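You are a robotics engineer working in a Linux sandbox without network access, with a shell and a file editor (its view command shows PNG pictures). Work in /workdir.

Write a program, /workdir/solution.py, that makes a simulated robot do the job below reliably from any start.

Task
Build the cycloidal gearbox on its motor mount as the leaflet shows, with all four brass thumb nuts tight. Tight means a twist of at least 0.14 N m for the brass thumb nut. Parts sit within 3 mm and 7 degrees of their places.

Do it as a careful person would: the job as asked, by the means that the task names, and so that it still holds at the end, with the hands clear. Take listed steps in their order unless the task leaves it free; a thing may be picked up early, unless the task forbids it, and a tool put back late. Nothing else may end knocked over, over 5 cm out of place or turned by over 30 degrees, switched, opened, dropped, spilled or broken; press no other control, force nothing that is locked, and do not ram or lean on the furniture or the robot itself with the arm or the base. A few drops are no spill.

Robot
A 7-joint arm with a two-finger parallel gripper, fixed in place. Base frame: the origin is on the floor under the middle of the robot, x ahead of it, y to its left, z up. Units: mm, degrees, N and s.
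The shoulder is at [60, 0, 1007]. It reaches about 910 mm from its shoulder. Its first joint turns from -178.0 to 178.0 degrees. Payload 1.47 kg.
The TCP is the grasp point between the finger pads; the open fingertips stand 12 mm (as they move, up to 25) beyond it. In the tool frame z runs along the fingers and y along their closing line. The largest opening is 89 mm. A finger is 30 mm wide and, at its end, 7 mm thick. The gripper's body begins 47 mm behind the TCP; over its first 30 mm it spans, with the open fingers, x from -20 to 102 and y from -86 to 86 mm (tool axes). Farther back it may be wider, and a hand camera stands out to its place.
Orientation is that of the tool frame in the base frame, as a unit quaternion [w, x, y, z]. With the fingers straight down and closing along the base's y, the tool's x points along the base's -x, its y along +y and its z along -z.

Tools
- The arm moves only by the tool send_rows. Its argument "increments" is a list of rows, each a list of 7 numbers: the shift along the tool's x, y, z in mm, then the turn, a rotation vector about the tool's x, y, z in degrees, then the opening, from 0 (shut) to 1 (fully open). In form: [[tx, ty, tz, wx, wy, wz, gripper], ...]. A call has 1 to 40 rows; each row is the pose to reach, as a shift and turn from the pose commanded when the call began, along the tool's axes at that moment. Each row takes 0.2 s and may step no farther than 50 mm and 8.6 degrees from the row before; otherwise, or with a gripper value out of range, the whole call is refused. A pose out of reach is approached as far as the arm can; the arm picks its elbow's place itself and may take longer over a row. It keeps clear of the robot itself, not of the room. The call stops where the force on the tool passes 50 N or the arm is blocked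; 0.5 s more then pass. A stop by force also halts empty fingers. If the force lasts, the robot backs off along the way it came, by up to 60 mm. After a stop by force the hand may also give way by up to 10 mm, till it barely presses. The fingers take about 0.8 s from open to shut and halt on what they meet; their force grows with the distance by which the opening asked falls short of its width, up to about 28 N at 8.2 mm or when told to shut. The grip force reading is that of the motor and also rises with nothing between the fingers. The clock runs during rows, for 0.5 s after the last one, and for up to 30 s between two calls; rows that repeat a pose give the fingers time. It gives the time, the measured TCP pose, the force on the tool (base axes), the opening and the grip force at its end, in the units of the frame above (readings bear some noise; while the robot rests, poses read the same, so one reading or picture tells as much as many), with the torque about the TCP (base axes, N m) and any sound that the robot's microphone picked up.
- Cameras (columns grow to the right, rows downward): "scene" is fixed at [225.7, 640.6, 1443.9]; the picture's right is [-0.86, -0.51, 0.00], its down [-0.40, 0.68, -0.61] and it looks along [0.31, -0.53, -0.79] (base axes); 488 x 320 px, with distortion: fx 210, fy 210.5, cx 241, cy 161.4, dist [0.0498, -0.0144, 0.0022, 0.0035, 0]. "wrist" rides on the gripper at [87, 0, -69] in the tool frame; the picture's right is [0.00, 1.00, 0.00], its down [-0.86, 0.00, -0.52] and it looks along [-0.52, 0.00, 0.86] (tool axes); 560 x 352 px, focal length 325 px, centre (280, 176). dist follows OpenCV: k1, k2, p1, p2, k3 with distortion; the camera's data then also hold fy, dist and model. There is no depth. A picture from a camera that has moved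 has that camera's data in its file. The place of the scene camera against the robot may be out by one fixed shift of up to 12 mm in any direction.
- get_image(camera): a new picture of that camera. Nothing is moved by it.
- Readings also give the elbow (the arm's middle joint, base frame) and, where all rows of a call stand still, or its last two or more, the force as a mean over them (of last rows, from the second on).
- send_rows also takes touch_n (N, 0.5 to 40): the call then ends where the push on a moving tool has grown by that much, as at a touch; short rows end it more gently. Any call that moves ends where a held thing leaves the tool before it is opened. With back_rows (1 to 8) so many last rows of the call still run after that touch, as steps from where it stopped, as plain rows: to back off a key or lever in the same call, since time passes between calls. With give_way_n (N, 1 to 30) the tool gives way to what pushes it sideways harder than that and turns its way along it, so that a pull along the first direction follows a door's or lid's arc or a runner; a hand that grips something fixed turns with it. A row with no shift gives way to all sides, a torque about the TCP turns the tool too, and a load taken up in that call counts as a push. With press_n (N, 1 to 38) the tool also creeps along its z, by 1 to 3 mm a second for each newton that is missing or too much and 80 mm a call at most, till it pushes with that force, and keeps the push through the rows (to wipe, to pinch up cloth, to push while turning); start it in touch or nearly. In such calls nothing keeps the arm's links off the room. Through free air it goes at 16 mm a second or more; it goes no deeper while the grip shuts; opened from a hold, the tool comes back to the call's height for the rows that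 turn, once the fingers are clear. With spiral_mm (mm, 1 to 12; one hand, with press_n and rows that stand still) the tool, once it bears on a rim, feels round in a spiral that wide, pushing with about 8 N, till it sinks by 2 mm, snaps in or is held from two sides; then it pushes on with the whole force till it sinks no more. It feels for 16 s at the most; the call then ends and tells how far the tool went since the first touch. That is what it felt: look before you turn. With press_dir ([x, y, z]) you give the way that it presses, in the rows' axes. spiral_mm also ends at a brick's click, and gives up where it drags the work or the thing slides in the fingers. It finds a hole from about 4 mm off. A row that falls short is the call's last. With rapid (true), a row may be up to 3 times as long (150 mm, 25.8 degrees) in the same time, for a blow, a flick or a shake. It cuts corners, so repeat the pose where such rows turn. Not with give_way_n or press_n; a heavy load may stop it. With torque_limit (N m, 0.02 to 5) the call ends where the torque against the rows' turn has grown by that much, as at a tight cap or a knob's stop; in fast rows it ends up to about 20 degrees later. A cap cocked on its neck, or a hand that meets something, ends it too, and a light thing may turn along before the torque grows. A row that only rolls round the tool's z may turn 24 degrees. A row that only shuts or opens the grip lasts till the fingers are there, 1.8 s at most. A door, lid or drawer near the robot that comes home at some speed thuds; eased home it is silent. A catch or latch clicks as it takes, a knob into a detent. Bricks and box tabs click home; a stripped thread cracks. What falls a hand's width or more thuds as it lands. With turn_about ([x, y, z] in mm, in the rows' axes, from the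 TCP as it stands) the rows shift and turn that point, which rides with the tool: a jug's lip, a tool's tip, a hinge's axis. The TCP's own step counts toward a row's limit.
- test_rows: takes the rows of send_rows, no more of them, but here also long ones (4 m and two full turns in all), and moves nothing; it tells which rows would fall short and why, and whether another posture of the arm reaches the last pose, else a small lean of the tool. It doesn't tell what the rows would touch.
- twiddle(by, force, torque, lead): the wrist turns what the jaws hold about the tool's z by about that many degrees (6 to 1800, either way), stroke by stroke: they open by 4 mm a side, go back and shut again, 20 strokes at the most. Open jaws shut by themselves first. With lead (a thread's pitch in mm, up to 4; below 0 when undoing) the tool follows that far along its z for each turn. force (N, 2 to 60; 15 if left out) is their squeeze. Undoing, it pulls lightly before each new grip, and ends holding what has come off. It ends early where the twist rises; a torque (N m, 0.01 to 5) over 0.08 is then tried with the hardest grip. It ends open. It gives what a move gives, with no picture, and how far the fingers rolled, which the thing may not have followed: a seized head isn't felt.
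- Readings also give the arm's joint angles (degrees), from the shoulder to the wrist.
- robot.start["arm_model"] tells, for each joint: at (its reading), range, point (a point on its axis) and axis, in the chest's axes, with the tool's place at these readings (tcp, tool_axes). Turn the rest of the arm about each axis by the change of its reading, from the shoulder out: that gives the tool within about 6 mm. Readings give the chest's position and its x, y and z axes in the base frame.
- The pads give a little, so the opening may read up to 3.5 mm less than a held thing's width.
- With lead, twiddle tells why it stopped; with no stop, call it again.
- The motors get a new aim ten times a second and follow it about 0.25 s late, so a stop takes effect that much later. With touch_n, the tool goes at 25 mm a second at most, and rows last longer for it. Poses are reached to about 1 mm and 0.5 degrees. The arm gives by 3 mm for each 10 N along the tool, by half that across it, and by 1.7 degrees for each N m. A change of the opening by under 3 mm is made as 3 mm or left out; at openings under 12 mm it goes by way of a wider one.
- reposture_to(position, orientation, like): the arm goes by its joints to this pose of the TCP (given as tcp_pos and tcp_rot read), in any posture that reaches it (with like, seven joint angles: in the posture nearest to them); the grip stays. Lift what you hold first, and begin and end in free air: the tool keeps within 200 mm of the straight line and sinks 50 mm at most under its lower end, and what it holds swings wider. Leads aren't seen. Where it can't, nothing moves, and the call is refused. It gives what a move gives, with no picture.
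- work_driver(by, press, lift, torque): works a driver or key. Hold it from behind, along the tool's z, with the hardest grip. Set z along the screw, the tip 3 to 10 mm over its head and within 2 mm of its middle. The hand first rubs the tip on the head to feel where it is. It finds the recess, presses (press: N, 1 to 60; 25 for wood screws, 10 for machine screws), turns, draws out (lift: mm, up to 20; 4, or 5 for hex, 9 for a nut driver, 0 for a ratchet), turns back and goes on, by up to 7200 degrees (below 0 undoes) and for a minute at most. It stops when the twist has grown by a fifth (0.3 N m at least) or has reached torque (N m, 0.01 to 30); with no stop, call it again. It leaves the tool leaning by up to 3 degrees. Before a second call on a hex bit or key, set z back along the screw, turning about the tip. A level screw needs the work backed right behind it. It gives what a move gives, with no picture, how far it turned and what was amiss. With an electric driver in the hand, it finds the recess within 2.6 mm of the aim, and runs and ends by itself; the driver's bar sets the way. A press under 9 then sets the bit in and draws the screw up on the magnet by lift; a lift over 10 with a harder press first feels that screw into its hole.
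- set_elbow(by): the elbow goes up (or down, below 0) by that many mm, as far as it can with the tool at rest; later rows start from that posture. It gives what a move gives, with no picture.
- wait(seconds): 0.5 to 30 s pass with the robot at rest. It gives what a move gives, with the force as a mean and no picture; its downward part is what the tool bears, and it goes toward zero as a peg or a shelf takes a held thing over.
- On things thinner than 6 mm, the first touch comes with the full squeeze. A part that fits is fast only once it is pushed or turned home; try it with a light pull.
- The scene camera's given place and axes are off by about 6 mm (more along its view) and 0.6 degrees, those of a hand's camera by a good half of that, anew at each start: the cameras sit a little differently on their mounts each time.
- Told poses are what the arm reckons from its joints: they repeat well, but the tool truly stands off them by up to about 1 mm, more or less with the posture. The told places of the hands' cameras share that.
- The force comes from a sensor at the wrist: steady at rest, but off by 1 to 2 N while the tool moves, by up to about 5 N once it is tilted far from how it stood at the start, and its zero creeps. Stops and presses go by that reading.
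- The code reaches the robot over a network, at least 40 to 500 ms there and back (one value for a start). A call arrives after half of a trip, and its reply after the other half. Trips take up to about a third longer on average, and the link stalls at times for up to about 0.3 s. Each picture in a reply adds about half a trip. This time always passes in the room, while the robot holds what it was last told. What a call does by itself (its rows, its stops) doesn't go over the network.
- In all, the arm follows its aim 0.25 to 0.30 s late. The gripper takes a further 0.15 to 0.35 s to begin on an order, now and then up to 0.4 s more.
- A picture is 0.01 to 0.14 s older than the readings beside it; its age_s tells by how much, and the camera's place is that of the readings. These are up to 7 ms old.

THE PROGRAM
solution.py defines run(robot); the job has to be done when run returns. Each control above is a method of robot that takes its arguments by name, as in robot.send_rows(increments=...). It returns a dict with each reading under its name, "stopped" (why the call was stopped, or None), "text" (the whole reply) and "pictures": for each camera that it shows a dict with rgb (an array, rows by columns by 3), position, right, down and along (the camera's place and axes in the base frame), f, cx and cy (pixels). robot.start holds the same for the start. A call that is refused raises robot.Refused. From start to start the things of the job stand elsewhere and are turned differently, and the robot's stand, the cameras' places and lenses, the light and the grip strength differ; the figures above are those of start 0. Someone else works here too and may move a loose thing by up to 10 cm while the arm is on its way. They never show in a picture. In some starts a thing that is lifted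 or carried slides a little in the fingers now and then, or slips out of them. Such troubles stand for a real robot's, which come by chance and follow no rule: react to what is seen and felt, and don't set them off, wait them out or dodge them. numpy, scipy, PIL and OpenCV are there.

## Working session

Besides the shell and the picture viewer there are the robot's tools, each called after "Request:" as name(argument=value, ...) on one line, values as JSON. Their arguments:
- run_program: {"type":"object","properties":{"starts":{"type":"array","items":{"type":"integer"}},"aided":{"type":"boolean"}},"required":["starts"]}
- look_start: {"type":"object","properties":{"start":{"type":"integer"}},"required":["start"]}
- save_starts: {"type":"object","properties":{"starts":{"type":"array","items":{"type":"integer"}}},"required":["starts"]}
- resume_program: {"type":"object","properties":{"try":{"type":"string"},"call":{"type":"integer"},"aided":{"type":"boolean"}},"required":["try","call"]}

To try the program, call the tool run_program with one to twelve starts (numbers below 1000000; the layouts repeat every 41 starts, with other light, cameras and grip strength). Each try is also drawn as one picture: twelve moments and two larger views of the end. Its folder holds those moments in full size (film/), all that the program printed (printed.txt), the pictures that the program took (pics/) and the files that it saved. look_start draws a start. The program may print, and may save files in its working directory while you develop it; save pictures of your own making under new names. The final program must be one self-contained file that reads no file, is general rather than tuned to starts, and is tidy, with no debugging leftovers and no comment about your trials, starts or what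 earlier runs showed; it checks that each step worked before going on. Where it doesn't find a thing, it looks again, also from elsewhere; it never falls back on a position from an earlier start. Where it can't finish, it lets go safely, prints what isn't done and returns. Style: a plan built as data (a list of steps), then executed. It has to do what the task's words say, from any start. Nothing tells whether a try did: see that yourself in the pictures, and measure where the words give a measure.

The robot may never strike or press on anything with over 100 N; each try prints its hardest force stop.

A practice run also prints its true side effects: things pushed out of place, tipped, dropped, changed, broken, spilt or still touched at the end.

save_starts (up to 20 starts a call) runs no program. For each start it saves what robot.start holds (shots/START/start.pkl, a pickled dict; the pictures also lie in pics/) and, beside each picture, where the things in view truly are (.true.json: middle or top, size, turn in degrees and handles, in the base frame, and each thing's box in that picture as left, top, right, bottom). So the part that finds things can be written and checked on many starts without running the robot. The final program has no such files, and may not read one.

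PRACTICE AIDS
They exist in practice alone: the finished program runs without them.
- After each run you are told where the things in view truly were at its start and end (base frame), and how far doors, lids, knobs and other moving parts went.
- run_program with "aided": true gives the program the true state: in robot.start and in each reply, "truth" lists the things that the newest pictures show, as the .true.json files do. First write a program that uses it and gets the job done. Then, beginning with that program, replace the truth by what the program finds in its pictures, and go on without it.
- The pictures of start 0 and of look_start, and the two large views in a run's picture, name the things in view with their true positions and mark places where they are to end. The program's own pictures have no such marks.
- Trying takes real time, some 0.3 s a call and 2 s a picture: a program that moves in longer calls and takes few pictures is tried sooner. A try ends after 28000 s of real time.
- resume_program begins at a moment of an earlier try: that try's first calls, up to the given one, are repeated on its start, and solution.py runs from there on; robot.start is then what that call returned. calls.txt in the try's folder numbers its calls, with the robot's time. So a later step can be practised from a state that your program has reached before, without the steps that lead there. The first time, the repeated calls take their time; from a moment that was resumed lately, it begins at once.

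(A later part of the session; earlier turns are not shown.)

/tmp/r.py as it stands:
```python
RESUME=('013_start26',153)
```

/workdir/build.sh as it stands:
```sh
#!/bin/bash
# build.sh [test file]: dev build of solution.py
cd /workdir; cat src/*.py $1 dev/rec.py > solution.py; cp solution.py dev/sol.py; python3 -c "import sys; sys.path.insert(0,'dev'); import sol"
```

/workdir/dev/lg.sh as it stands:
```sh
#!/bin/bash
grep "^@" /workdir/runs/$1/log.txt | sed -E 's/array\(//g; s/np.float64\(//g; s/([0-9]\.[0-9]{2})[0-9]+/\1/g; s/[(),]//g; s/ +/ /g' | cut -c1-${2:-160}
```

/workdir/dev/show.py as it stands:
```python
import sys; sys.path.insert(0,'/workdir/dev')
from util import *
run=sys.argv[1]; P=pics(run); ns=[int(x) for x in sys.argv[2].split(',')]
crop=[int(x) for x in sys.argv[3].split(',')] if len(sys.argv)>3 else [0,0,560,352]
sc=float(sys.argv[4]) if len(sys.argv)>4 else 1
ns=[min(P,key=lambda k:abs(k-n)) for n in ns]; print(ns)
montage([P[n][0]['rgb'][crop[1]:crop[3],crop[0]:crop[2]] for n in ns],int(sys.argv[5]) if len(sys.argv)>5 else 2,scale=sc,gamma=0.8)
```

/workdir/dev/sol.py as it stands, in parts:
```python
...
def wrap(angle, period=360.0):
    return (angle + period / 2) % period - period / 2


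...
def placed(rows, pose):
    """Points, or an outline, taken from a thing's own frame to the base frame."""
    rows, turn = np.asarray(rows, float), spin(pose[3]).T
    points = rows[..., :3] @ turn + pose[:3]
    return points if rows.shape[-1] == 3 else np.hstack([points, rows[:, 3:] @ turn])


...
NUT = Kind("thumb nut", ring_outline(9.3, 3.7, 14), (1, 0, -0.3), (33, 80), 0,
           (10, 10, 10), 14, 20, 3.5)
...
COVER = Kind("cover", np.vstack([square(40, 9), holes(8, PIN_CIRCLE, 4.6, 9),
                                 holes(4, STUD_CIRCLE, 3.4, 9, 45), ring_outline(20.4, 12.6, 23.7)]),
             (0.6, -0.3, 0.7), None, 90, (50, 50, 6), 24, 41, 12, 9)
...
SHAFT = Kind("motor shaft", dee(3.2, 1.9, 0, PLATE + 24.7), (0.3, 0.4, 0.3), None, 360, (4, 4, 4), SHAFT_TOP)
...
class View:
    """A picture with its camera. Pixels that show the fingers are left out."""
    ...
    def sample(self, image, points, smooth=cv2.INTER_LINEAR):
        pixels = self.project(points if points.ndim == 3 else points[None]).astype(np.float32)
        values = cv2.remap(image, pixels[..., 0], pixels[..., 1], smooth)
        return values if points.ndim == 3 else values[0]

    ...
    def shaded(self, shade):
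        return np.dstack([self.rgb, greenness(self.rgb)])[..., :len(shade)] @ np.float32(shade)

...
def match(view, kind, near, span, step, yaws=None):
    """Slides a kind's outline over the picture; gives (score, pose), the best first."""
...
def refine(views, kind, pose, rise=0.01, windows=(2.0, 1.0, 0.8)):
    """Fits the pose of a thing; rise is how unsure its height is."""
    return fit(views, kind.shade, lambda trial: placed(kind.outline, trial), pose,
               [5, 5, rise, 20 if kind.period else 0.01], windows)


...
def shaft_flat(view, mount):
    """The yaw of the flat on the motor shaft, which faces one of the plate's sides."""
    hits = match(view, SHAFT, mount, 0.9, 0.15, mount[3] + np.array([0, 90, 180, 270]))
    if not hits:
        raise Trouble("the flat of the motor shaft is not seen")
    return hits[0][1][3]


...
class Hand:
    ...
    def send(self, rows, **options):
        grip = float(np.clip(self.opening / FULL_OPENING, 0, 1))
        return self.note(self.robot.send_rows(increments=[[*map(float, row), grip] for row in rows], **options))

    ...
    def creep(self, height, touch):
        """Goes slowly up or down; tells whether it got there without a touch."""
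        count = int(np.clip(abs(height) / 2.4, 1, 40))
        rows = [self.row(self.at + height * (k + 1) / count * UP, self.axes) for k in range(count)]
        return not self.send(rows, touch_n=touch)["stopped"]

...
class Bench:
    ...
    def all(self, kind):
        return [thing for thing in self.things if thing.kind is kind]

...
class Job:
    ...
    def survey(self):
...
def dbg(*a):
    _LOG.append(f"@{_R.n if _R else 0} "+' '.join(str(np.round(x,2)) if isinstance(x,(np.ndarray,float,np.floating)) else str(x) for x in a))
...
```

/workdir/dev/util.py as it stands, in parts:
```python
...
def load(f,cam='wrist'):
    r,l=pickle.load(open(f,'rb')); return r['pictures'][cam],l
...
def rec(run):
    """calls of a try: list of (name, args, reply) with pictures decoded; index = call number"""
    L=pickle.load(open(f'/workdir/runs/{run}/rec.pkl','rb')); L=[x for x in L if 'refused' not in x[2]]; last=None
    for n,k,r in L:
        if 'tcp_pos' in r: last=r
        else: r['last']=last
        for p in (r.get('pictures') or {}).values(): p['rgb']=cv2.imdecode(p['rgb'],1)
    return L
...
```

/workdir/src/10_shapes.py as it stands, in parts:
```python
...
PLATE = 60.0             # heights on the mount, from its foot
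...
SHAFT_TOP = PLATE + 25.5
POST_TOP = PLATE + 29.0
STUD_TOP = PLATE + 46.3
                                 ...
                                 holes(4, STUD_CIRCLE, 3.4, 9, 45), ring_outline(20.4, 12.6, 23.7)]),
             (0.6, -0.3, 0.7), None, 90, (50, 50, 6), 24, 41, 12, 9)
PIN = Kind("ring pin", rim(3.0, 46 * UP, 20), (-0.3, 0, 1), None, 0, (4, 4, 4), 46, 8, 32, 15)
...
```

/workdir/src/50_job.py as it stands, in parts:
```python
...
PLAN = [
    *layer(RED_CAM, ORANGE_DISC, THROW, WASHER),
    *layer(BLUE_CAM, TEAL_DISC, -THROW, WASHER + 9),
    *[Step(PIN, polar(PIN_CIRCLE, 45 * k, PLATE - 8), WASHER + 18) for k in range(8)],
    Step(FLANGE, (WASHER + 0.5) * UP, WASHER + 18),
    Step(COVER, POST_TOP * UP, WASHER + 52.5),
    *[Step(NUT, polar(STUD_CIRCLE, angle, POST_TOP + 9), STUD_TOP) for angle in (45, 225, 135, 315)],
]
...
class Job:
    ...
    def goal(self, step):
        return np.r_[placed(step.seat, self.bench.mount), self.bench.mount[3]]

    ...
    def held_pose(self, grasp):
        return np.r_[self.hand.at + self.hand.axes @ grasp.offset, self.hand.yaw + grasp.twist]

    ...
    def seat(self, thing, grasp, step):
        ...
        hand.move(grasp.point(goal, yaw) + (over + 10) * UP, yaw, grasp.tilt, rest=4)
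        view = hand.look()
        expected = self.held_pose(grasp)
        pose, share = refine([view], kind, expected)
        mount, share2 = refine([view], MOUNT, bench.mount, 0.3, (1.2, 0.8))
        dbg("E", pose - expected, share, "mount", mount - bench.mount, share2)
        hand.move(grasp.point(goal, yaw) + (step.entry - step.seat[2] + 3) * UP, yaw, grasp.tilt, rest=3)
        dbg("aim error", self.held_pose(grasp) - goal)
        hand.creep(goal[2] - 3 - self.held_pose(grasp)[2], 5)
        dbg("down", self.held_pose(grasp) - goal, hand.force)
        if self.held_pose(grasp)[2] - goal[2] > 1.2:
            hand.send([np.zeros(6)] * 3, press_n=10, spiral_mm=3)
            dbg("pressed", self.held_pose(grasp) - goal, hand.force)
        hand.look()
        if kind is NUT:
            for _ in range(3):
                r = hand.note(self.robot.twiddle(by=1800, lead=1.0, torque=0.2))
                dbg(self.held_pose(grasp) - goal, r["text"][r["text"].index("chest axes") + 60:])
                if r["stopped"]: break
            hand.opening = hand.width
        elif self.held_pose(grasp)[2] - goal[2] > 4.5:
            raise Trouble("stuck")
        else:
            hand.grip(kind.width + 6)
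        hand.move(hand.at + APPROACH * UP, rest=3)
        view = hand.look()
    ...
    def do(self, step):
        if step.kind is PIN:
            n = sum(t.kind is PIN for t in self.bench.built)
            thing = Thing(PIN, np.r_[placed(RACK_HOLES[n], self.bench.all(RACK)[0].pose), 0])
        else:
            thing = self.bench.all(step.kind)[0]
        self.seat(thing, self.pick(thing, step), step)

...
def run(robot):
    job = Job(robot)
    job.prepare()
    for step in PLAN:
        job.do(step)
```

```bash
cd /workdir && dev/lg.sh 014_start26 | grep -v "grasp\|aim err\|===" | tail -n +9; grep "^   #" runs/014_start26/log.txt | cut -c1-260 | tail -14; python3 dev/show.py 014_start26 222,226,229,234,237,219 130,20,430,330 1.2 3
```

```text
@177 A [231.81 616.39 740. 164.3 ] 0.96 [279.46 619.62 745. 0. ] [279.47 619.71 744.99 0.00] 0.95
@181 C [279.00 618.24 744.89 -0.00] 0.55
@184 D [279.13 618.27 744.89 -0.00] 0.85 [ 0.32 0. 56.6 ] 8.0
@189 E [-1.02 -0.55 -0. 0. ] 0.55 mount [-0.01 0.19 0.03 0.05] 0.59
@191 down [ 0.14 -0.29 -1.86 -340.3 ] [-0.4 0.3 1.2]
@195 F [ 0.19 0.94 0. -0. ] 0.85
@195 --- step 7 ring pin
@198 A [231.79 616.04 740. 164.13] 0.96 [250.59 627.33 745. 0. ] [250.60 627.43 744.99 0. ] 1.0
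@202 C [250.40 626.21 744.98 0.00] 0.55
@205 D [250.23 626.50 744.98 -0.00] 0.8 [ 0.28 -0. 56.51] 8.0
@210 E [-1.72 0.43 -0. 0. ] 0.7 mount [-0.09 0.14 -0.06 0.01] 0.63
@212 down [ 0.06 -0.13 5.43 -385.55] [-0.2 -0.1 -0.1]
@213 pressed [ 0.65 -0.37 -2.57 -385.66] [ 0. -0.2 -0.2]
@217 F [ 0.32 0.2 -0. 0. ] 1.0
@217 --- step 8 ring pin
@220 A [231.8 615.74 740. 164.14] 0.96 [221.75 635.23 745. 0. ] [221.81 635.16 744.99 -0.00] 1.0
@224 C [221.78 634.02 744.88 0.00] 0.65
@227 D [221.20 634.04 744.88 0.00] 0.75 [ 0.1 0. 56.62] 8.0
@232 E [-1.15 -0.75 -0. 0. ] 0.7 mount [-0.29 0. -0.05 0.12] 0.61
@234 down [ 0.28 -0.35 5.63 -349.76] [ 0. 0.1 -0.4]
@235 pressed [ 0.21 -0.13 -3.87 -350.74] [ 2.2 -4.7 10.4]
@238 Traceback most recent call last:
   #221 send t412.7 [221.9, 635.6, 862.0] F[-0.1, 0.0, 0.0] Mz0.0 w19.9 j3=33.4 j7=8.6  
   #222 send t416.5 [222.6, 635.7, 789.3] F[-0.2, -0.3, 0.1] Mz0.0 w19.9 j3=30.9 j7=9.9 {'touch_n': 4} 
   #223 send t417.9 [222.5, 635.9, 785.0] F[-0.3, -0.5, 0.3] Mz0.01 w19.9 j3=30.7 j7=9.9 {'touch_n': 2} row 3: TOUCH
   #225 send t419.7 [221.3, 635.1, 801.6] F[0.1, -0.2, -0.2] Mz0.0 w19.9 j3=31.2 j7=10.2  
   #226 send t421.4 [221.4, 635.1, 801.5] F[-0.1, -0.2, -0.4] Mz0.0 w8.0 j3=31.1 j7=10.2  
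   #228 send t423.3 [222.2, 635.0, 862.5] F[0.3, -0.4, -0.1] Mz-0.01 w8.0 j3=32.5 j7=8.7  
   #229 send t425.0 [222.2, 635.0, 944.3] F[0.0, -0.2, -0.3] Mz0.0 w8.0 j3=33.5 j7=6.5  
   #230 send t427.3 [367.7, 438.7, 945.9] F[0.0, -0.2, -0.2] Mz0.01 w8.0 j3=28.3 j7=15.7  
   #231 send t429.4 [366.0, 438.7, 891.6] F[-0.2, 0.2, -0.2] Mz0.0 w8.0 j3=27.4 j7=17.2  
   #233 send t431.5 [367.3, 438.2, 879.4] F[0.0, 0.2, -0.4] Mz0.0 w8.0 j3=27.1 j7=17.4  
   #234 send t434.7 [367.1, 437.8, 854.3] F[0.0, 0.1, -0.4] Mz0.01 w8.0 j3=26.3 j7=18.4 {'touch_n': 5} row 13: TOUCH
   #235 send t452.6 [366.8, 438.3, 844.8] F[2.2, -4.7, 10.4] Mz0.1 w8.0 j3=25.4 j7=20.1 {'press_n': 10, 'spiral_mm': 3} 
   #237 send t454.7 [366.9, 438.3, 845.1] F[-0.1, 0.1, 0.5] Mz0.0 w13.7 j3=25.5 j7=20.0  
   #238 send t456.8 [363.3, 439.2, 898.4] F[-0.1, 0.0, -0.3] Mz0.0 w14.1 j3=27.3 j7=16.8  
[220, 227, 227, 232, 236, 220]
```

View /workdir/pics/a.png

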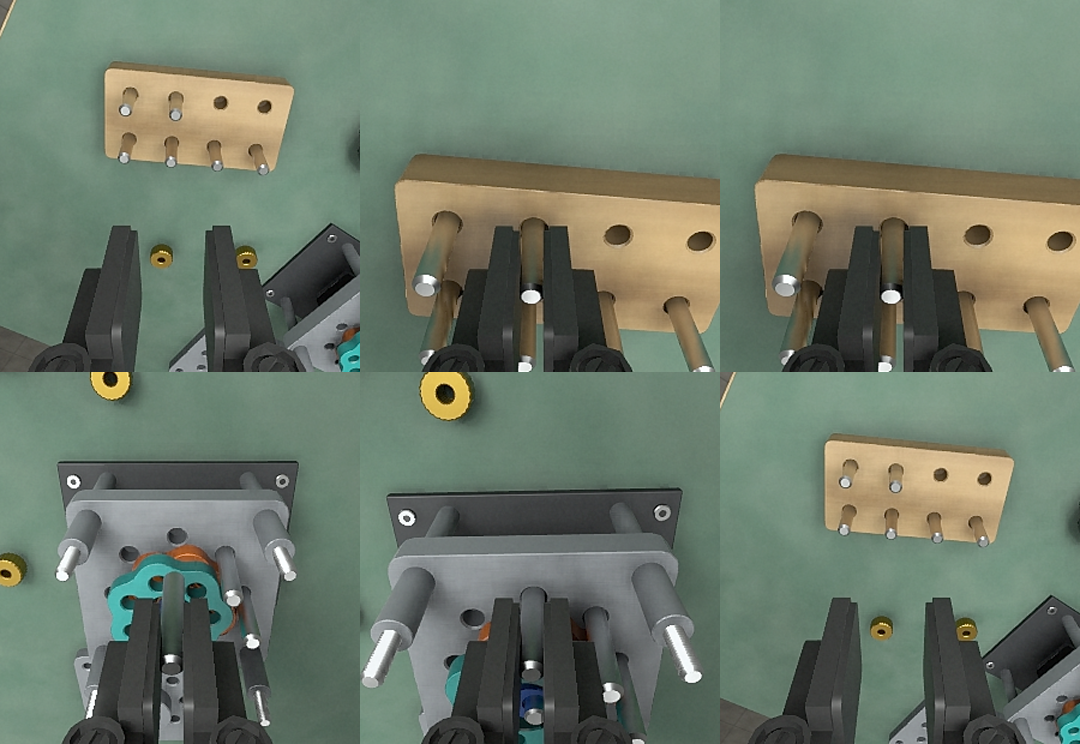

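```bash
cd /workdir && cat > dev/txt.py <<'E'
import sys; sys.path.insert(0,'/workdir/dev')
from util import *
L=pickle.load(open(f'/workdir/runs/{sys.argv[1]}/rec.pkl','rb'))
for n,k,r in L:
    if r.get('n') in [int(x) for x in sys.argv[2].split(',')]:
        print(r['n'],n,np.round(k['increments'][-1],2) if 'increments' in k else k,len(k.get('increments',[])),[l for l in r['text'].split('\n') if l.split(':')[0] not in ('time_s','tcp_rot','elbow','chest position','chest axes','finger_force')],[x for x in r if x not in L[0][2]])
E
python3 dev/txt.py 014_start26 213,235,237,238
```

```text
213 send_rows [0. 0. 0. 0. 0. 0. 0.] 3 ['tcp_pos: [376.7, 415.6, 846.0]', 'contact_force: [0.0, -0.2, -0.2]', 'mean force: [-0.75, -1.47, 5.56]', 'moment: [0.0, -0.01, 0.01]', 'width: 8.0', 'joint angles: [32.5, 19.8, 21.7, 114.0, -9.9, 48.0, 59.9]', "joints allow a turn about the tool's z of: [120.0, -260.0]", 'the tool went since the first touch: [0.3, -0.1, -8.0]', 'stopped in row 3: it sank and bears again, or is held from two sides; the commanded pose is now the measured one'] ['mean force', "joints allow a turn about the tool's z of", 'the tool went since the first touch', 'stopped in row 3', 'n']
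235 send_rows [0. 0. 0. 0. 0. 0. 0.] 3 ['tcp_pos: [366.8, 438.3, 844.8]', 'contact_force: [2.2, -4.7, 10.4]', 'mean force: [-0.41, -0.29, 7.35]', 'moment: [-0.3, -0.02, 0.1]', 'width: 8.0', 'joint angles: [31.8, 22.7, 25.4, 111.0, -13.0, 49.1, 20.1]', "joints allow a turn about the tool's z of: [170.0, -220.0]", 'the tool went since the first touch: [-0.8, -0.1, -1.7]'] ['mean force', "joints allow a turn about the tool's z of", 'the tool went since the first touch', 'n']
237 send_rows [0.   0.   0.   0.   0.   0.   0.16] 1 ['tcp_pos: [366.9, 438.3, 845.1]', 'contact_force: [-0.1, 0.1, 0.5]', 'mean force: [-0.1, -0.07, 0.64]', 'moment: [0.03, -0.04, 0.0]', 'width: 13.7', 'joint angles: [31.7, 22.6, 25.5, 111.0, -12.9, 49.1, 20.0]', "joints allow a turn about the tool's z of: [170.0, -220.0]"] ['mean force', "joints allow a turn about the tool's z of", 'n']
238 send_rows [ -0.09   0.22 -60.     0.21   0.    -0.     0.16] 7 ['tcp_pos: [363.3, 439.2, 898.4]', 'contact_force: [-0.1, 0.0, -0.3]', 'mean force: [-0.22, -0.03, -0.31]', 'moment: [0.01, -0.02, 0.0]', 'width: 14.1', 'joint angles: [30.4, 17.8, 27.3, 108.3, -9.4, 56.1, 16.8]', "joints allow a turn about the tool's z of: [160.0, -220.0]"] ['mean force', "joints allow a turn about the tool's z of", 'n']
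```

```bash
cd /workdir && python3 - <<'E'
p='/workdir/src/50_job.py'; s=open(p).read()
s=s.replace("PLATE - 8)","PLATE - 10)")
s=s.replace("hand.creep(goal[2] - 3 - self.held_pose(grasp)[2], 5)","hand.creep(goal[2] - 1 - self.held_pose(grasp)[2], 6 if kind is NUT else 12)")
s=s.replace('''        if self.held_pose(grasp)[2] - goal[2] > 1.2:
            hand.send([np.zeros(6)] * 3, press_n=10, spiral_mm=3)
            dbg("pressed", self.held_pose(grasp) - goal, hand.force)
''','''        if kind is COVER or self.held_pose(grasp)[2] - goal[2] > 1.2 and PLAN.index(step) % 2:
            r = hand.send([np.zeros(6)] * 3, press_n=10, spiral_mm=2.5)
            dbg("pressed", self.held_pose(grasp) - goal, hand.force, r["stopped"], r.get('the tool went since the first touch'))
            if not r["stopped"]:
                hand.send([np.zeros(6)] * 8, give_way_n=1.5)
                dbg("relaxed", self.held_pose(grasp) - goal, hand.force, np.degrees(hand.axes[:2, 2]))
''')
s=s.replace('''r["text"][r["text"].index("chest axes") + 60:])''','''r["text"][r["text"].index("chest axes") + 60:].replace("\\n", " | "))''')
s=s.replace("for step in PLAN:","for step in PLAN[15:]:")
open(p,'w').write(s)
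E
echo "RESUME=('010_start26',38)" > /tmp/r.py; ./build.sh /tmp/r.py
```

```text
(no output)
```

Request:
resume_program(try="010_start26", call=37)

```text
start 26: the program ran to its end; ended at 147 s after 33 calls; force stops 0; side effects: none; picture: runs/015_start26/film.png
truly, at the start (base frame, mm): red cam middle [600.0, 383.0, 744.0], turned -173.0 degrees; bronze bush middle [445.0, 172.0, 744.0], turned -139.0 degrees; orange lobed disc middle [546.0, 235.0, 744.0], turned -102.0 degrees; blue cam middle [420.0, 343.0, 744.0], turned 71.0 degrees; bronze bush middle [458.0, 86.0, 744.0], turned -180.0 degrees; teal lobed disc middle [371.0, 144.0, 744.0], turned -7.0 degrees; dark output flange middle [369.0, 571.0, 766.0], turned -53.0 degrees; square gearbox cover middle [225.0, 334.0, 752.0], turned 47.0 degrees; brass thumb nut middle [183.0, 494.0, 747.0], turned 168.0 degrees; brass thumb nut middle [388.0, 504.0, 747.0], turned -98.0 degrees; brass thumb nut middle [255.0, 479.0, 747.0], turned 67.0 degrees; brass thumb nut middle [477.0, 347.0, 747.0], turned -25.0 degrees; gearbox leaflet middle [628.0, 553.0, 873.0], turned -42.0 degrees; black relay middle [693.0, 134.0, 757.0], turned 47.0 degrees
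truly, at the end (base frame, mm): red cam middle [600.0, 383.0, 744.0], turned -173.0 degrees; bronze bush middle [445.0, 172.0, 744.0], turned -139.0 degrees; orange lobed disc middle [546.0, 235.0, 744.0], turned -102.0 degrees; blue cam middle [420.0, 343.0, 744.0], turned 71.0 degrees; bronze bush middle [458.0, 86.0, 744.0], turned -180.0 degrees; teal lobed disc middle [371.0, 144.0, 744.0], turned -7.0 degrees; steel ring pin middle [184.0, 613.0, 768.0], turned -16.0 degrees; steel ring pin middle [213.0, 604.0, 768.0], turned -16.0 degrees; dark output flange middle [369.0, 571.0, 766.0], turned -53.0 degrees; square gearbox cover middle [344.0, 415.0, 840.0], turned 45.0 degrees; brass thumb nut middle [183.0, 494.0, 747.0], turned 168.0 degrees; brass thumb nut middle [388.0, 504.0, 747.0], turned -98.0 degrees; brass thumb nut middle [298.0, 495.0, 747.0], turned 93.0 degrees; brass thumb nut middle [477.0, 347.0, 747.0], turned -25.0 degrees; wooden pin block middle [232.0, 616.0, 750.0], turned -16.0 degrees; gearbox leaflet middle [628.0, 553.0, 873.0], turned -42.0 degrees
Traceback (most recent call last):
  File "solution.py", line 925, in run
    try: _run(_R)
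         ~~~~^^^^
  File "solution.py", line 875, in run
    job.do(step)
    ~~~~~~^^^^^^
  File "solution.py", line 920, in _dostep
    dbg('--- step',i,step.kind.name); _do(job,step); _dump(job,i+1)
                                      ~~~^^^^^^^^^^
  File "solution.py", line 864, in do
    self.seat(thing, self.pick(thing, step), step)
                     ~~~~~~~~~^^^^^^^^^^^^^
  File "solution.py", line 815, in pick
    hand.move(hand.at + APPROACH * UP)
    ~~~~~~~~~^^^^^^^^^^^^^^^^^^^^^^^^^
  File "solution.py", line 459, in move
    raise Trouble(f"the arm did not get to {goal.round()}: {reply['stopped'] or 'out of reach'}")
<run_path>.Trouble: the arm did not get to [256. 480. 829.  90.  -0.]: stopped in row 4: the held thing left the tool; the commanded pose is now the measured one

real s 37 cpu 2
```

```bash
cd /workdir && dev/lg.sh 015_start26 | grep -v "grasp\|===" ; grep "^   #" runs/015_start26/log.txt | cut -c1-200 | tail -15; python3 dev/show.py 015_start26 47,52,57,60,63,70 80,0,480,352 0.9 3
```

```text
@38 --- step 15 cover
@40 A 0.87 [225.4 334.25 740. 46.84] 1.0
@44 C [224.94 334.69 740.89 46.88 ] 0.62
@47 D [225.15 334.33 740.89 46.97] 0.67 [ 0.17 0. 35.91] 41.6
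@52 E [ 0.19 -0.09 0. 0.03] 0.59 mount [0.67 0.93 0. 0.08] 0.29
@53 aim error [ -0.46 0.29 27.84 -270.04]
@54 down [ -0.16 0.59 0.14 -270.04] [-0.2 -0.3 0. ]
@55 pressed [ -0.23 0.83 -1.53 -271.43] [ 0.6 0.8 -1.3] stopped in row 3: it sank and bears again or is held from two sides; the commanded pose is now the measu
@59 F [-0.07 -0.07 0. 0.31] 0.76
@59 --- step 16 thumb nut
@63 A 0.91 [255.36 479.77 740. 0. ] 1.0
@67 C [254.93 480.72 739.92 0.00] 1.0
@70 D [256.42 481.05 739.93 0.00] 0.98 [ 0.37 0. 28.67] 19.5
@71 Traceback most recent call last:
   #51 send t108.8 [343.7, 415.5, 901.1] F[0.0, -0.3, -3.0] Mz0.0 w41.6 j3=4.2 j7=-28.2  
   #53 send t110.6 [343.9, 415.7, 892.8] F[-0.1, -0.2, -2.4] Mz0.0 w41.6 j3=4.2 j7=-28.5  
   #54 send t113.7 [344.3, 416.0, 865.1] F[-0.2, -0.3, 0.0] Mz0.02 w41.6 j3=4.4 j7=-28.5 {'touch_n': 12} 
   #55 send t121.3 [343.6, 415.1, 863.4] F[0.6, 0.8, -1.3] Mz-0.1 w41.6 j3=4.8 j7=-27.3 {'press_n': 10, 'spiral_mm': 2.5} row 3: it sank and bears again, or is held from two sides
   #57 send t122.9 [343.7, 415.2, 863.5] F[-0.4, -0.3, 0.1] Mz-0.01 w47.2 j3=4.8 j7=-27.4  
   #58 send t125.0 [344.1, 415.4, 923.8] F[0.2, -0.3, 0.0] Mz0.0 w47.2 j3=5.4 j7=-28.1  
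   #60 send t126.8 [344.3, 415.2, 945.0] F[-0.2, -0.5, 0.0] Mz-0.01 w32.3 j3=5.5 j7=-28.2  
   #61 send t130.4 [299.5, 447.1, 944.4] F[0.0, -0.1, 0.2] Mz0.0 w32.3 j3=5.3 j7=66.4  
   #62 send t134.5 [255.1, 479.1, 945.3] F[-0.1, -0.4, 0.0] Mz0.0 w32.3 j3=3.3 j7=158.2  
   #64 send t137.5 [255.8, 480.1, 828.7] F[-0.3, -0.2, 0.1] Mz0.0 w32.3 j3=-0.1 j7=157.6  
   #65 send t140.7 [255.3, 480.5, 768.9] F[-0.2, -0.1, -0.2] Mz0.01 w32.3 j3=-0.2 j7=158.0 {'touch_n': 4} 
   #66 send t142.0 [255.3, 479.9, 764.6] F[0.1, -0.4, 0.9] Mz0.0 w32.3 j3=-0.2 j7=157.9 {'touch_n': 2} row 3: TOUCH
   #68 send t143.7 [256.2, 480.3, 768.8] F[0.1, 0.0, 0.0] Mz0.0 w32.3 j3=-0.4 j7=158.6  
   #69 send t145.2 [256.2, 480.3, 768.6] F[-0.1, 0.0, 0.0] Mz0.0 w19.5 j3=-0.4 j7=158.6  
   #71 send t147.1 [256.0, 479.7, 828.5] F[-0.3, -0.3, 0.1] Mz0.0 w0.0 j3=-0.1 j7=157.8  row 4: the held thing left the tool
[47, 52, 56, 59, 63, 70]
```

View /workdir/pics/a.png

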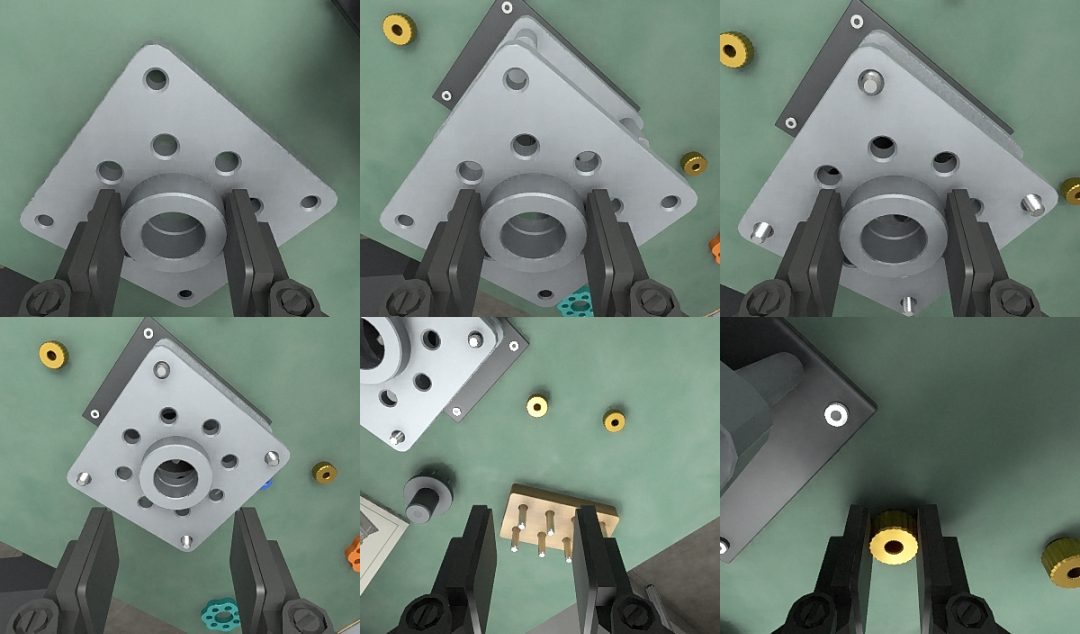

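```bash
cd /workdir && python3 - <<'E'
p='/workdir/src/10_shapes.py'; s=open(p).read()
s=s.replace("POST_TOP = PLATE + 29.0","POST_TOP = PLATE + 28.2").replace("24, 41, 12, 9)","24, 42, 12.5, 10)")
open(p,'w').write(s)
p='/workdir/src/50_job.py'; s=open(p).read()
s=s.replace("POST_TOP + 9)","POST_TOP + 10)")
s=s.replace('''        job.do(step)
''','''        try: job.do(step)
        except Trouble as e:
            dbg(e); job.bench.things.remove(job.bench.all(NUT)[0])
''')
open(p,'w').write(s)
E
echo "RESUME=('015_start26',59)" > /tmp/r.py; ./build.sh /tmp/r.py
```

```text
(no output)
```

Request:
resume_program(try="015_start26", call=57)

```text
start 26: the program ran to its end; ended at 770 s after 98 calls; force stops 0; side effects: none; picture: runs/016_start26/film.png
truly, at the start (base frame, mm): red cam middle [600.0, 383.0, 744.0], turned -173.0 degrees; bronze bush middle [445.0, 172.0, 744.0], turned -139.0 degrees; orange lobed disc middle [546.0, 235.0, 744.0], turned -102.0 degrees; blue cam middle [420.0, 343.0, 744.0], turned 71.0 degrees; bronze bush middle [458.0, 86.0, 744.0], turned -180.0 degrees; teal lobed disc middle [371.0, 144.0, 744.0], turned -7.0 degrees; dark output flange middle [369.0, 571.0, 766.0], turned -53.0 degrees; square gearbox cover middle [225.0, 334.0, 752.0], turned 47.0 degrees; brass thumb nut middle [183.0, 494.0, 747.0], turned 168.0 degrees; brass thumb nut middle [388.0, 504.0, 747.0], turned -98.0 degrees; brass thumb nut middle [255.0, 479.0, 747.0], turned 67.0 degrees; brass thumb nut middle [477.0, 347.0, 747.0], turned -25.0 degrees; gearbox leaflet middle [628.0, 553.0, 873.0], turned -42.0 degrees; black relay middle [693.0, 134.0, 757.0], turned 47.0 degrees
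truly, at the end (base frame, mm): red cam middle [600.0, 383.0, 744.0], turned -173.0 degrees; orange lobed disc middle [546.0, 235.0, 744.0], turned -102.0 degrees; blue cam middle [420.0, 343.0, 744.0], turned 71.0 degrees; teal lobed disc middle [371.0, 144.0, 744.0], turned -7.0 degrees; dark output flange middle [369.0, 571.0, 766.0], turned -53.0 degrees; square gearbox cover middle [344.0, 415.0, 840.0], turned 45.0 degrees; brass thumb nut middle [344.0, 359.0, 845.0], turned -66.0 degrees; brass thumb nut middle [388.0, 504.0, 747.0], turned -98.0 degrees; brass thumb nut middle [401.0, 415.0, 845.0], turned -170.0 degrees; brass thumb nut middle [344.0, 472.0, 845.0], turned 142.0 degrees; wooden pin block middle [232.0, 616.0, 750.0], turned -16.0 degrees; gearbox leaflet middle [628.0, 553.0, 873.0], turned -42.0 degrees; black relay middle [693.0, 134.0, 757.0], turned 47.0 degrees
real s 568 cpu 4
```

```bash
cd /workdir && dev/lg.sh 016_start26 420 | grep -v "grasp\|===\| [ACDE] \|aim err" | sed "s/joints allow a turn about the tool's z of//"; grep "twid" runs/016_start26/log.txt | cut -c1-100
```

```text
@59 --- step 16 thumb nut
@77 down [ -0.17 -0.03 6.09 -174.85] [-0.6 -0.2 0.2]
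@79 [ -0.56 -1.22 3.69 -334.96] 0]] | fingers rolled: 1060.0 | strokes: 7
@80 [ -0.46 -0.9 0.89 -335.37] 0]] | fingers rolled: 900.0 | strokes: 6
@81 [ -0.58 -0.81 0.09 -145.81] 0]] | fingers rolled: 207.0 | strokes: 4 | stopped: the twist at the wrist rose to the torque asked for
@83 F [ 0.04 -0.3 -0. -0. ] 0.82
@83 --- step 17 thumb nut
@101 down [ 0.03 0.26 2.1 -154.28] [-0.2 -0.5 1. ]
@102 pressed [ 0.42 -1.9 2.31 -154.34] [1.6 0.8 7.3] None [0.1 -2.5 0.0]
@103 relaxed [ -0.17 -3.24 2.4 -154.28] [0. 0. 0.3] [-0.2 -0.12]
@105 [ -0.07 -3.24 2.4 -154.28] 0]] | fingers rolled: 0.0 | strokes: 0 | stopped: the jaws are shut and hold nothing
@107 F [-1.42 -1.03 -0. -0. ] 0.18
@107 --- step 18 thumb nut
@126 down [ 0.16 0.29 6.49 -136.35] [-0.1 0.3 0.3]
@128 [ -0.68 -1.38 3.29 -297.19] 0]] | fingers rolled: 1060.0 | strokes: 7
@129 [ -0.45 -0.58 -0.21 -297.61] 0]] | fingers rolled: 900.0 | strokes: 6
@130 [ -0.3 -0.93 -0.3 -103.33] 0]] | fingers rolled: 207.0 | strokes: 4 | stopped: the twist at the wrist rose to the torque asked for
@132 F [-0.17 -0.13 -0. 0. ] 0.9
@132 --- step 19 thumb nut
@150 down [ 0.31 0.43 6.3 -182.73] [0.1 0.2 0.8]
@151 pressed [ 1.13 0.97 4.81 -183.49] [ 0.9 0.3 -0.9] stopped in row 3: it sank and bears again or is held from two sides; the commanded pose is now the measured one [0.6 1.0 -1.4]
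@153 [ -0.28 0.2 1.4 -333.84] 0]] | fingers rolled: 1050.0 | strokes: 7
@154 [ -0.65 -0.63 -1.6 -333.84] 0]] | fingers rolled: 900.0 | strokes: 6
@155 [ -0.35 -0.83 -2.29 -139.4 ] 0]] | fingers rolled: 206.0 | strokes: 4 | stopped: the twist at the wrist rose to the torque asked for
@157 F [ 0.13 -0.31 -0. 0. ] 0.75
   #79 twid t220.1 [400.7, 414.6, 870.4] F[0.1, -0.2, 0.4] Mz0.0 w29.6 j3=-3.5 j7=158.6 {'by': 1800,
   #80 twid t279.5 [400.4, 414.7, 867.6] F[-0.1, -0.1, -0.2] Mz0.0 w29.6 j3=-1.3 j7=160.1 {'by': 180
   #81 twid t313.5 [400.3, 414.9, 866.8] F[-0.4, 0.0, -0.6] Mz0.0 w29.6 j3=25.7 j7=-21.1 {'by': 1800
   #105 twid t372.7 [287.6, 412.2, 869.3] F[-0.4, 0.2, 0.3] Mz0.0 w0.0 j3=21.3 j7=2.9 {'by': 1800, '
   #128 twid t473.0 [343.8, 471.0, 869.8] F[0.1, 0.0, -0.4] Mz0.0 w29.6 j3=0.9 j7=160.6 {'by': 1800,
   #129 twid t533.1 [343.6, 471.6, 866.3] F[0.2, -0.3, -0.3] Mz0.0 w29.6 j3=0.4 j7=161.5 {'by': 1800
   #130 twid t567.0 [343.8, 470.6, 866.2] F[0.0, -0.2, -0.2] Mz0.0 w29.6 j3=30.0 j7=-23.5 {'by': 180
   #153 twid t673.7 [344.3, 359.6, 868.3] F[-0.1, -0.3, -0.1] Mz0.01 w29.6 j3=15.0 j7=152.6 {'by': 1
   #154 twid t733.5 [344.0, 358.6, 865.3] F[0.2, -0.2, -0.2] Mz0.0 w29.6 j3=15.8 j7=152.2 {'by': 180
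   #155 twid t767.8 [343.9, 359.1, 864.6] F[-0.1, -0.1, -0.2] Mz0.0 w29.6 j3=28.3 j7=-39.6 {'by': 18
```

```bash
cd /workdir && awk '/step 17/,/@99/' runs/016_start26/log.txt | cut -c1-200 | head -24; python3 dev/show.py 016_start26 87,91,94,78,83,157 80,0,480,352 0.9 3
```

```text
@83 --- step 17 thumb nut
@83 grasp -inf -157.01
   #84 send t317.4 [400.5, 414.8, 944.5] F[0.1, -0.3, -0.2] Mz-0.01 w32.8 j3=27.1 j7=-23.5  
   #85 send t321.0 [394.2, 460.3, 944.9] F[-0.2, 0.0, -0.3] Mz0.01 w32.8 j3=16.4 j7=68.2  
   #86 send t325.1 [386.9, 503.9, 945.2] F[-0.1, -0.1, -0.2] Mz0.0 w32.8 j3=4.0 j7=157.9  
@87 A 0.9 [387.88 505.02 740.    -0.  ] 1.0
@87 grasp -inf -157.01
   #88 send t328.1 [388.9, 505.7, 828.5] F[0.0, -0.1, 0.0] Mz0.0 w32.8 j3=3.1 j7=158.9  
   #89 send t330.8 [388.1, 505.5, 786.7] F[0.1, -0.2, 0.8] Mz-0.01 w32.8 j3=2.9 j7=158.7 {'touch_n': 4} row 3: TOUCH
@90 C (array([387.87842913, 505.0198615 , 762.05794994,  -0.00000002]), np.float64(0.0))
   #91 send t332.4 [387.9, 505.2, 790.8] F[-0.1, -0.1, 0.1] Mz0.0 w32.8 j3=3.2 j7=158.0  
   #92 send t334.0 [388.0, 505.2, 790.7] F[-0.1, -0.2, 0.1] Mz0.0 w0.0 j3=3.2 j7=158.0  
@93 D (array([387.83060708, 505.02799656, 762.05818391,  -0.00000002]), np.float64(0.0)) [ 0.39 -0.   28.64] 0.0
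   #94 send t335.8 [388.4, 505.4, 850.4] F[-0.4, -0.5, -0.2] Mz0.0 w0.0 j3=3.0 j7=157.9  
   #95 send t337.5 [387.8, 505.0, 945.3] F[-0.2, -0.1, -0.1] Mz0.0 w0.0 j3=3.0 j7=157.6  
   #96 send t340.9 [338.2, 460.8, 945.1] F[-0.3, 0.0, -0.3] Mz0.0 w0.0 j3=14.5 j7=81.1  
   #97 send t344.2 [286.8, 414.9, 944.2] F[0.1, -0.1, 0.1] Mz0.0 w0.0 j3=21.3 j7=0.8  
   #98 send t346.5 [287.6, 415.7, 885.6] F[0.0, -0.2, -0.1] Mz0.01 w0.0 j3=21.4 j7=2.1  
@99 E [0. 0. 0. 0.] 0.0 mount [-0.07 -0.23  0.01 -0.27] 0.24
[87, 90, 93, 78, 83, 157]
```

View /workdir/pics/a.png

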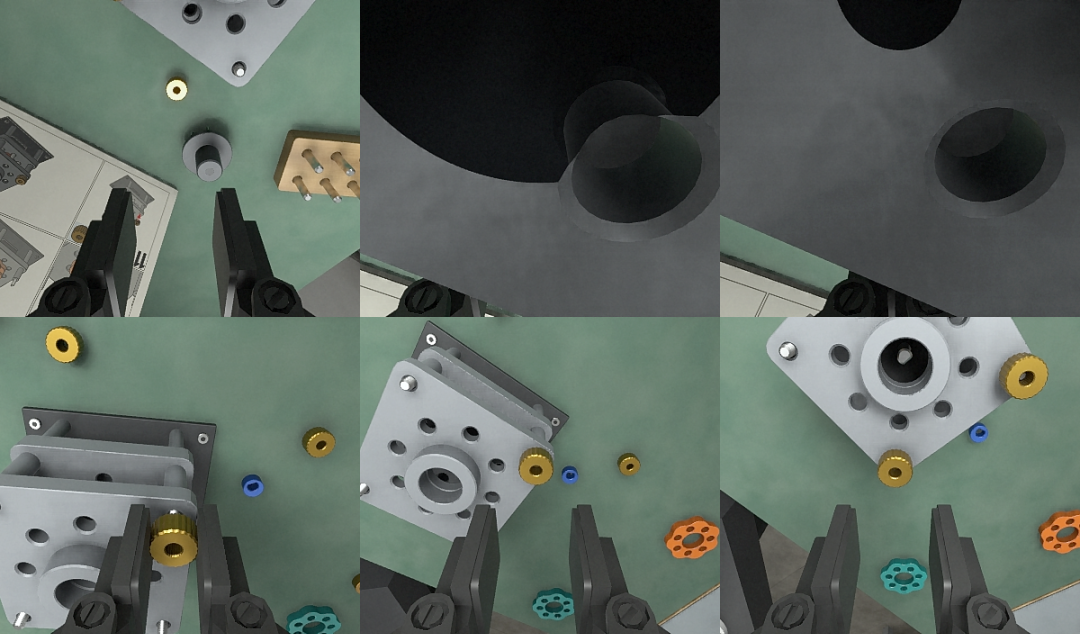

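```bash
cd /workdir && cat > /tmp/a.py <<'E'
import sys; sys.path.insert(0,'/workdir/dev')
from util import *; import sol as S, time
D=pickle.load(open('dev/survey.pkl','rb'))
for st,(P,lens,m,tr) in D.items():
    vs=[S.View(p,lens,88.8) for p in P[1:9]]; t=time.time()
    sc=np.zeros((8,4))
    for i,v in enumerate(vs):
        mm,_=S.refine([v],S.MOUNT,m,0.01,(1.0,))
        for k in range(4):
            h=S.match(v,S.SHAFT,mm,0.16,0.15,[m[3]+90*k]) 
            rows=S.placed(S.SHAFT.outline,np.r_[mm[:3],m[3]+90*k]); im=v.shaded(S.SHAFT.shade)
            p=S.placed(np.array([[2.7,y,84.7] for y in (-1,0,1)]),np.r_[mm[:3],m[3]+90*k]); c=S.placed(np.array([[x,y,84.7] for y in (-1,0,1) for x in (-1,0,1)]),mm)
            sc[i,k]=v.sample(im,p).mean()/v.sample(im,c).mean()
    print(st,np.round(m[3],0),'old',round(S.wrap(S.shaft_flat(vs[0],m)-m[3])%360/90),'v0',np.round(sc[0],2),'mean',np.round(sc.mean(0),2),sc.argmin(1))
E
python3 /tmp/a.py
```

```text
0 315.0 old 0 v0 [0.34 0.96 0.94 0.94] mean [0.52 1.07 1.06 0.95] [0 0 0 0 0 0 0 0]
2 270.0 old 0 v0 [0.43 0.95 0.95 0.95] mean [0.54 0.97 1.02 0.98] [0 0 0 0 0 0 0 0]
5 315.0 old 0 v0 [0.45 0.85 0.99 0.97] mean [0.56 1.02 1.02 0.97] [0 0 0 0 0 3 0 0]
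7 315.0 old 0 v0 [0.34 0.95 0.96 0.96] mean [0.49 1.01 1.06 0.94] [0 0 0 0 0 0 0 0]
10 315.0 old 0 v0 [0.4  0.93 0.97 0.95] mean [0.54 1.01 1.01 0.97] [0 2 0 0 0 0 2 0]
12 270.0 old 0 v0 [0.34 0.89 0.98 0.98] mean [0.54 0.95 0.99 0.99] [0 2 0 0 0 3 2 0]
13 270.0 old 0 v0 [0.48 0.95 0.99 0.96] mean [0.53 0.97 0.99 0.93] [0 2 0 0 0 3 0 0]
16 270.0 old 0 v0 [0.43 0.91 1.01 0.99] mean [0.46 0.95 0.93 0.98] [0 0 0 0 0 0 2 0]
22 270.0 old 1 v0 [0.99 0.26 0.94 1.06] mean [0.86 0.36 1.02 0.98] [1 1 1 0 1 1 1 1]
30 315.0 old 0 v0 [0.38 0.91 0.91 0.96] mean [0.53 1.01 1.07 0.98] [0 0 0 0 0 0 0 0]
33 315.0 old 0 v0 [0.37 0.97 1.03 1.03] mean [0.55 1.05 1.09 0.94] [0 2 0 0 0 3 3 0]
39 360.0 old 0 v0 [0.35 0.87 1.1  0.99] mean [0.53 1.09 1.12 0.97] [0 2 0 0 0 0 2 0]
```

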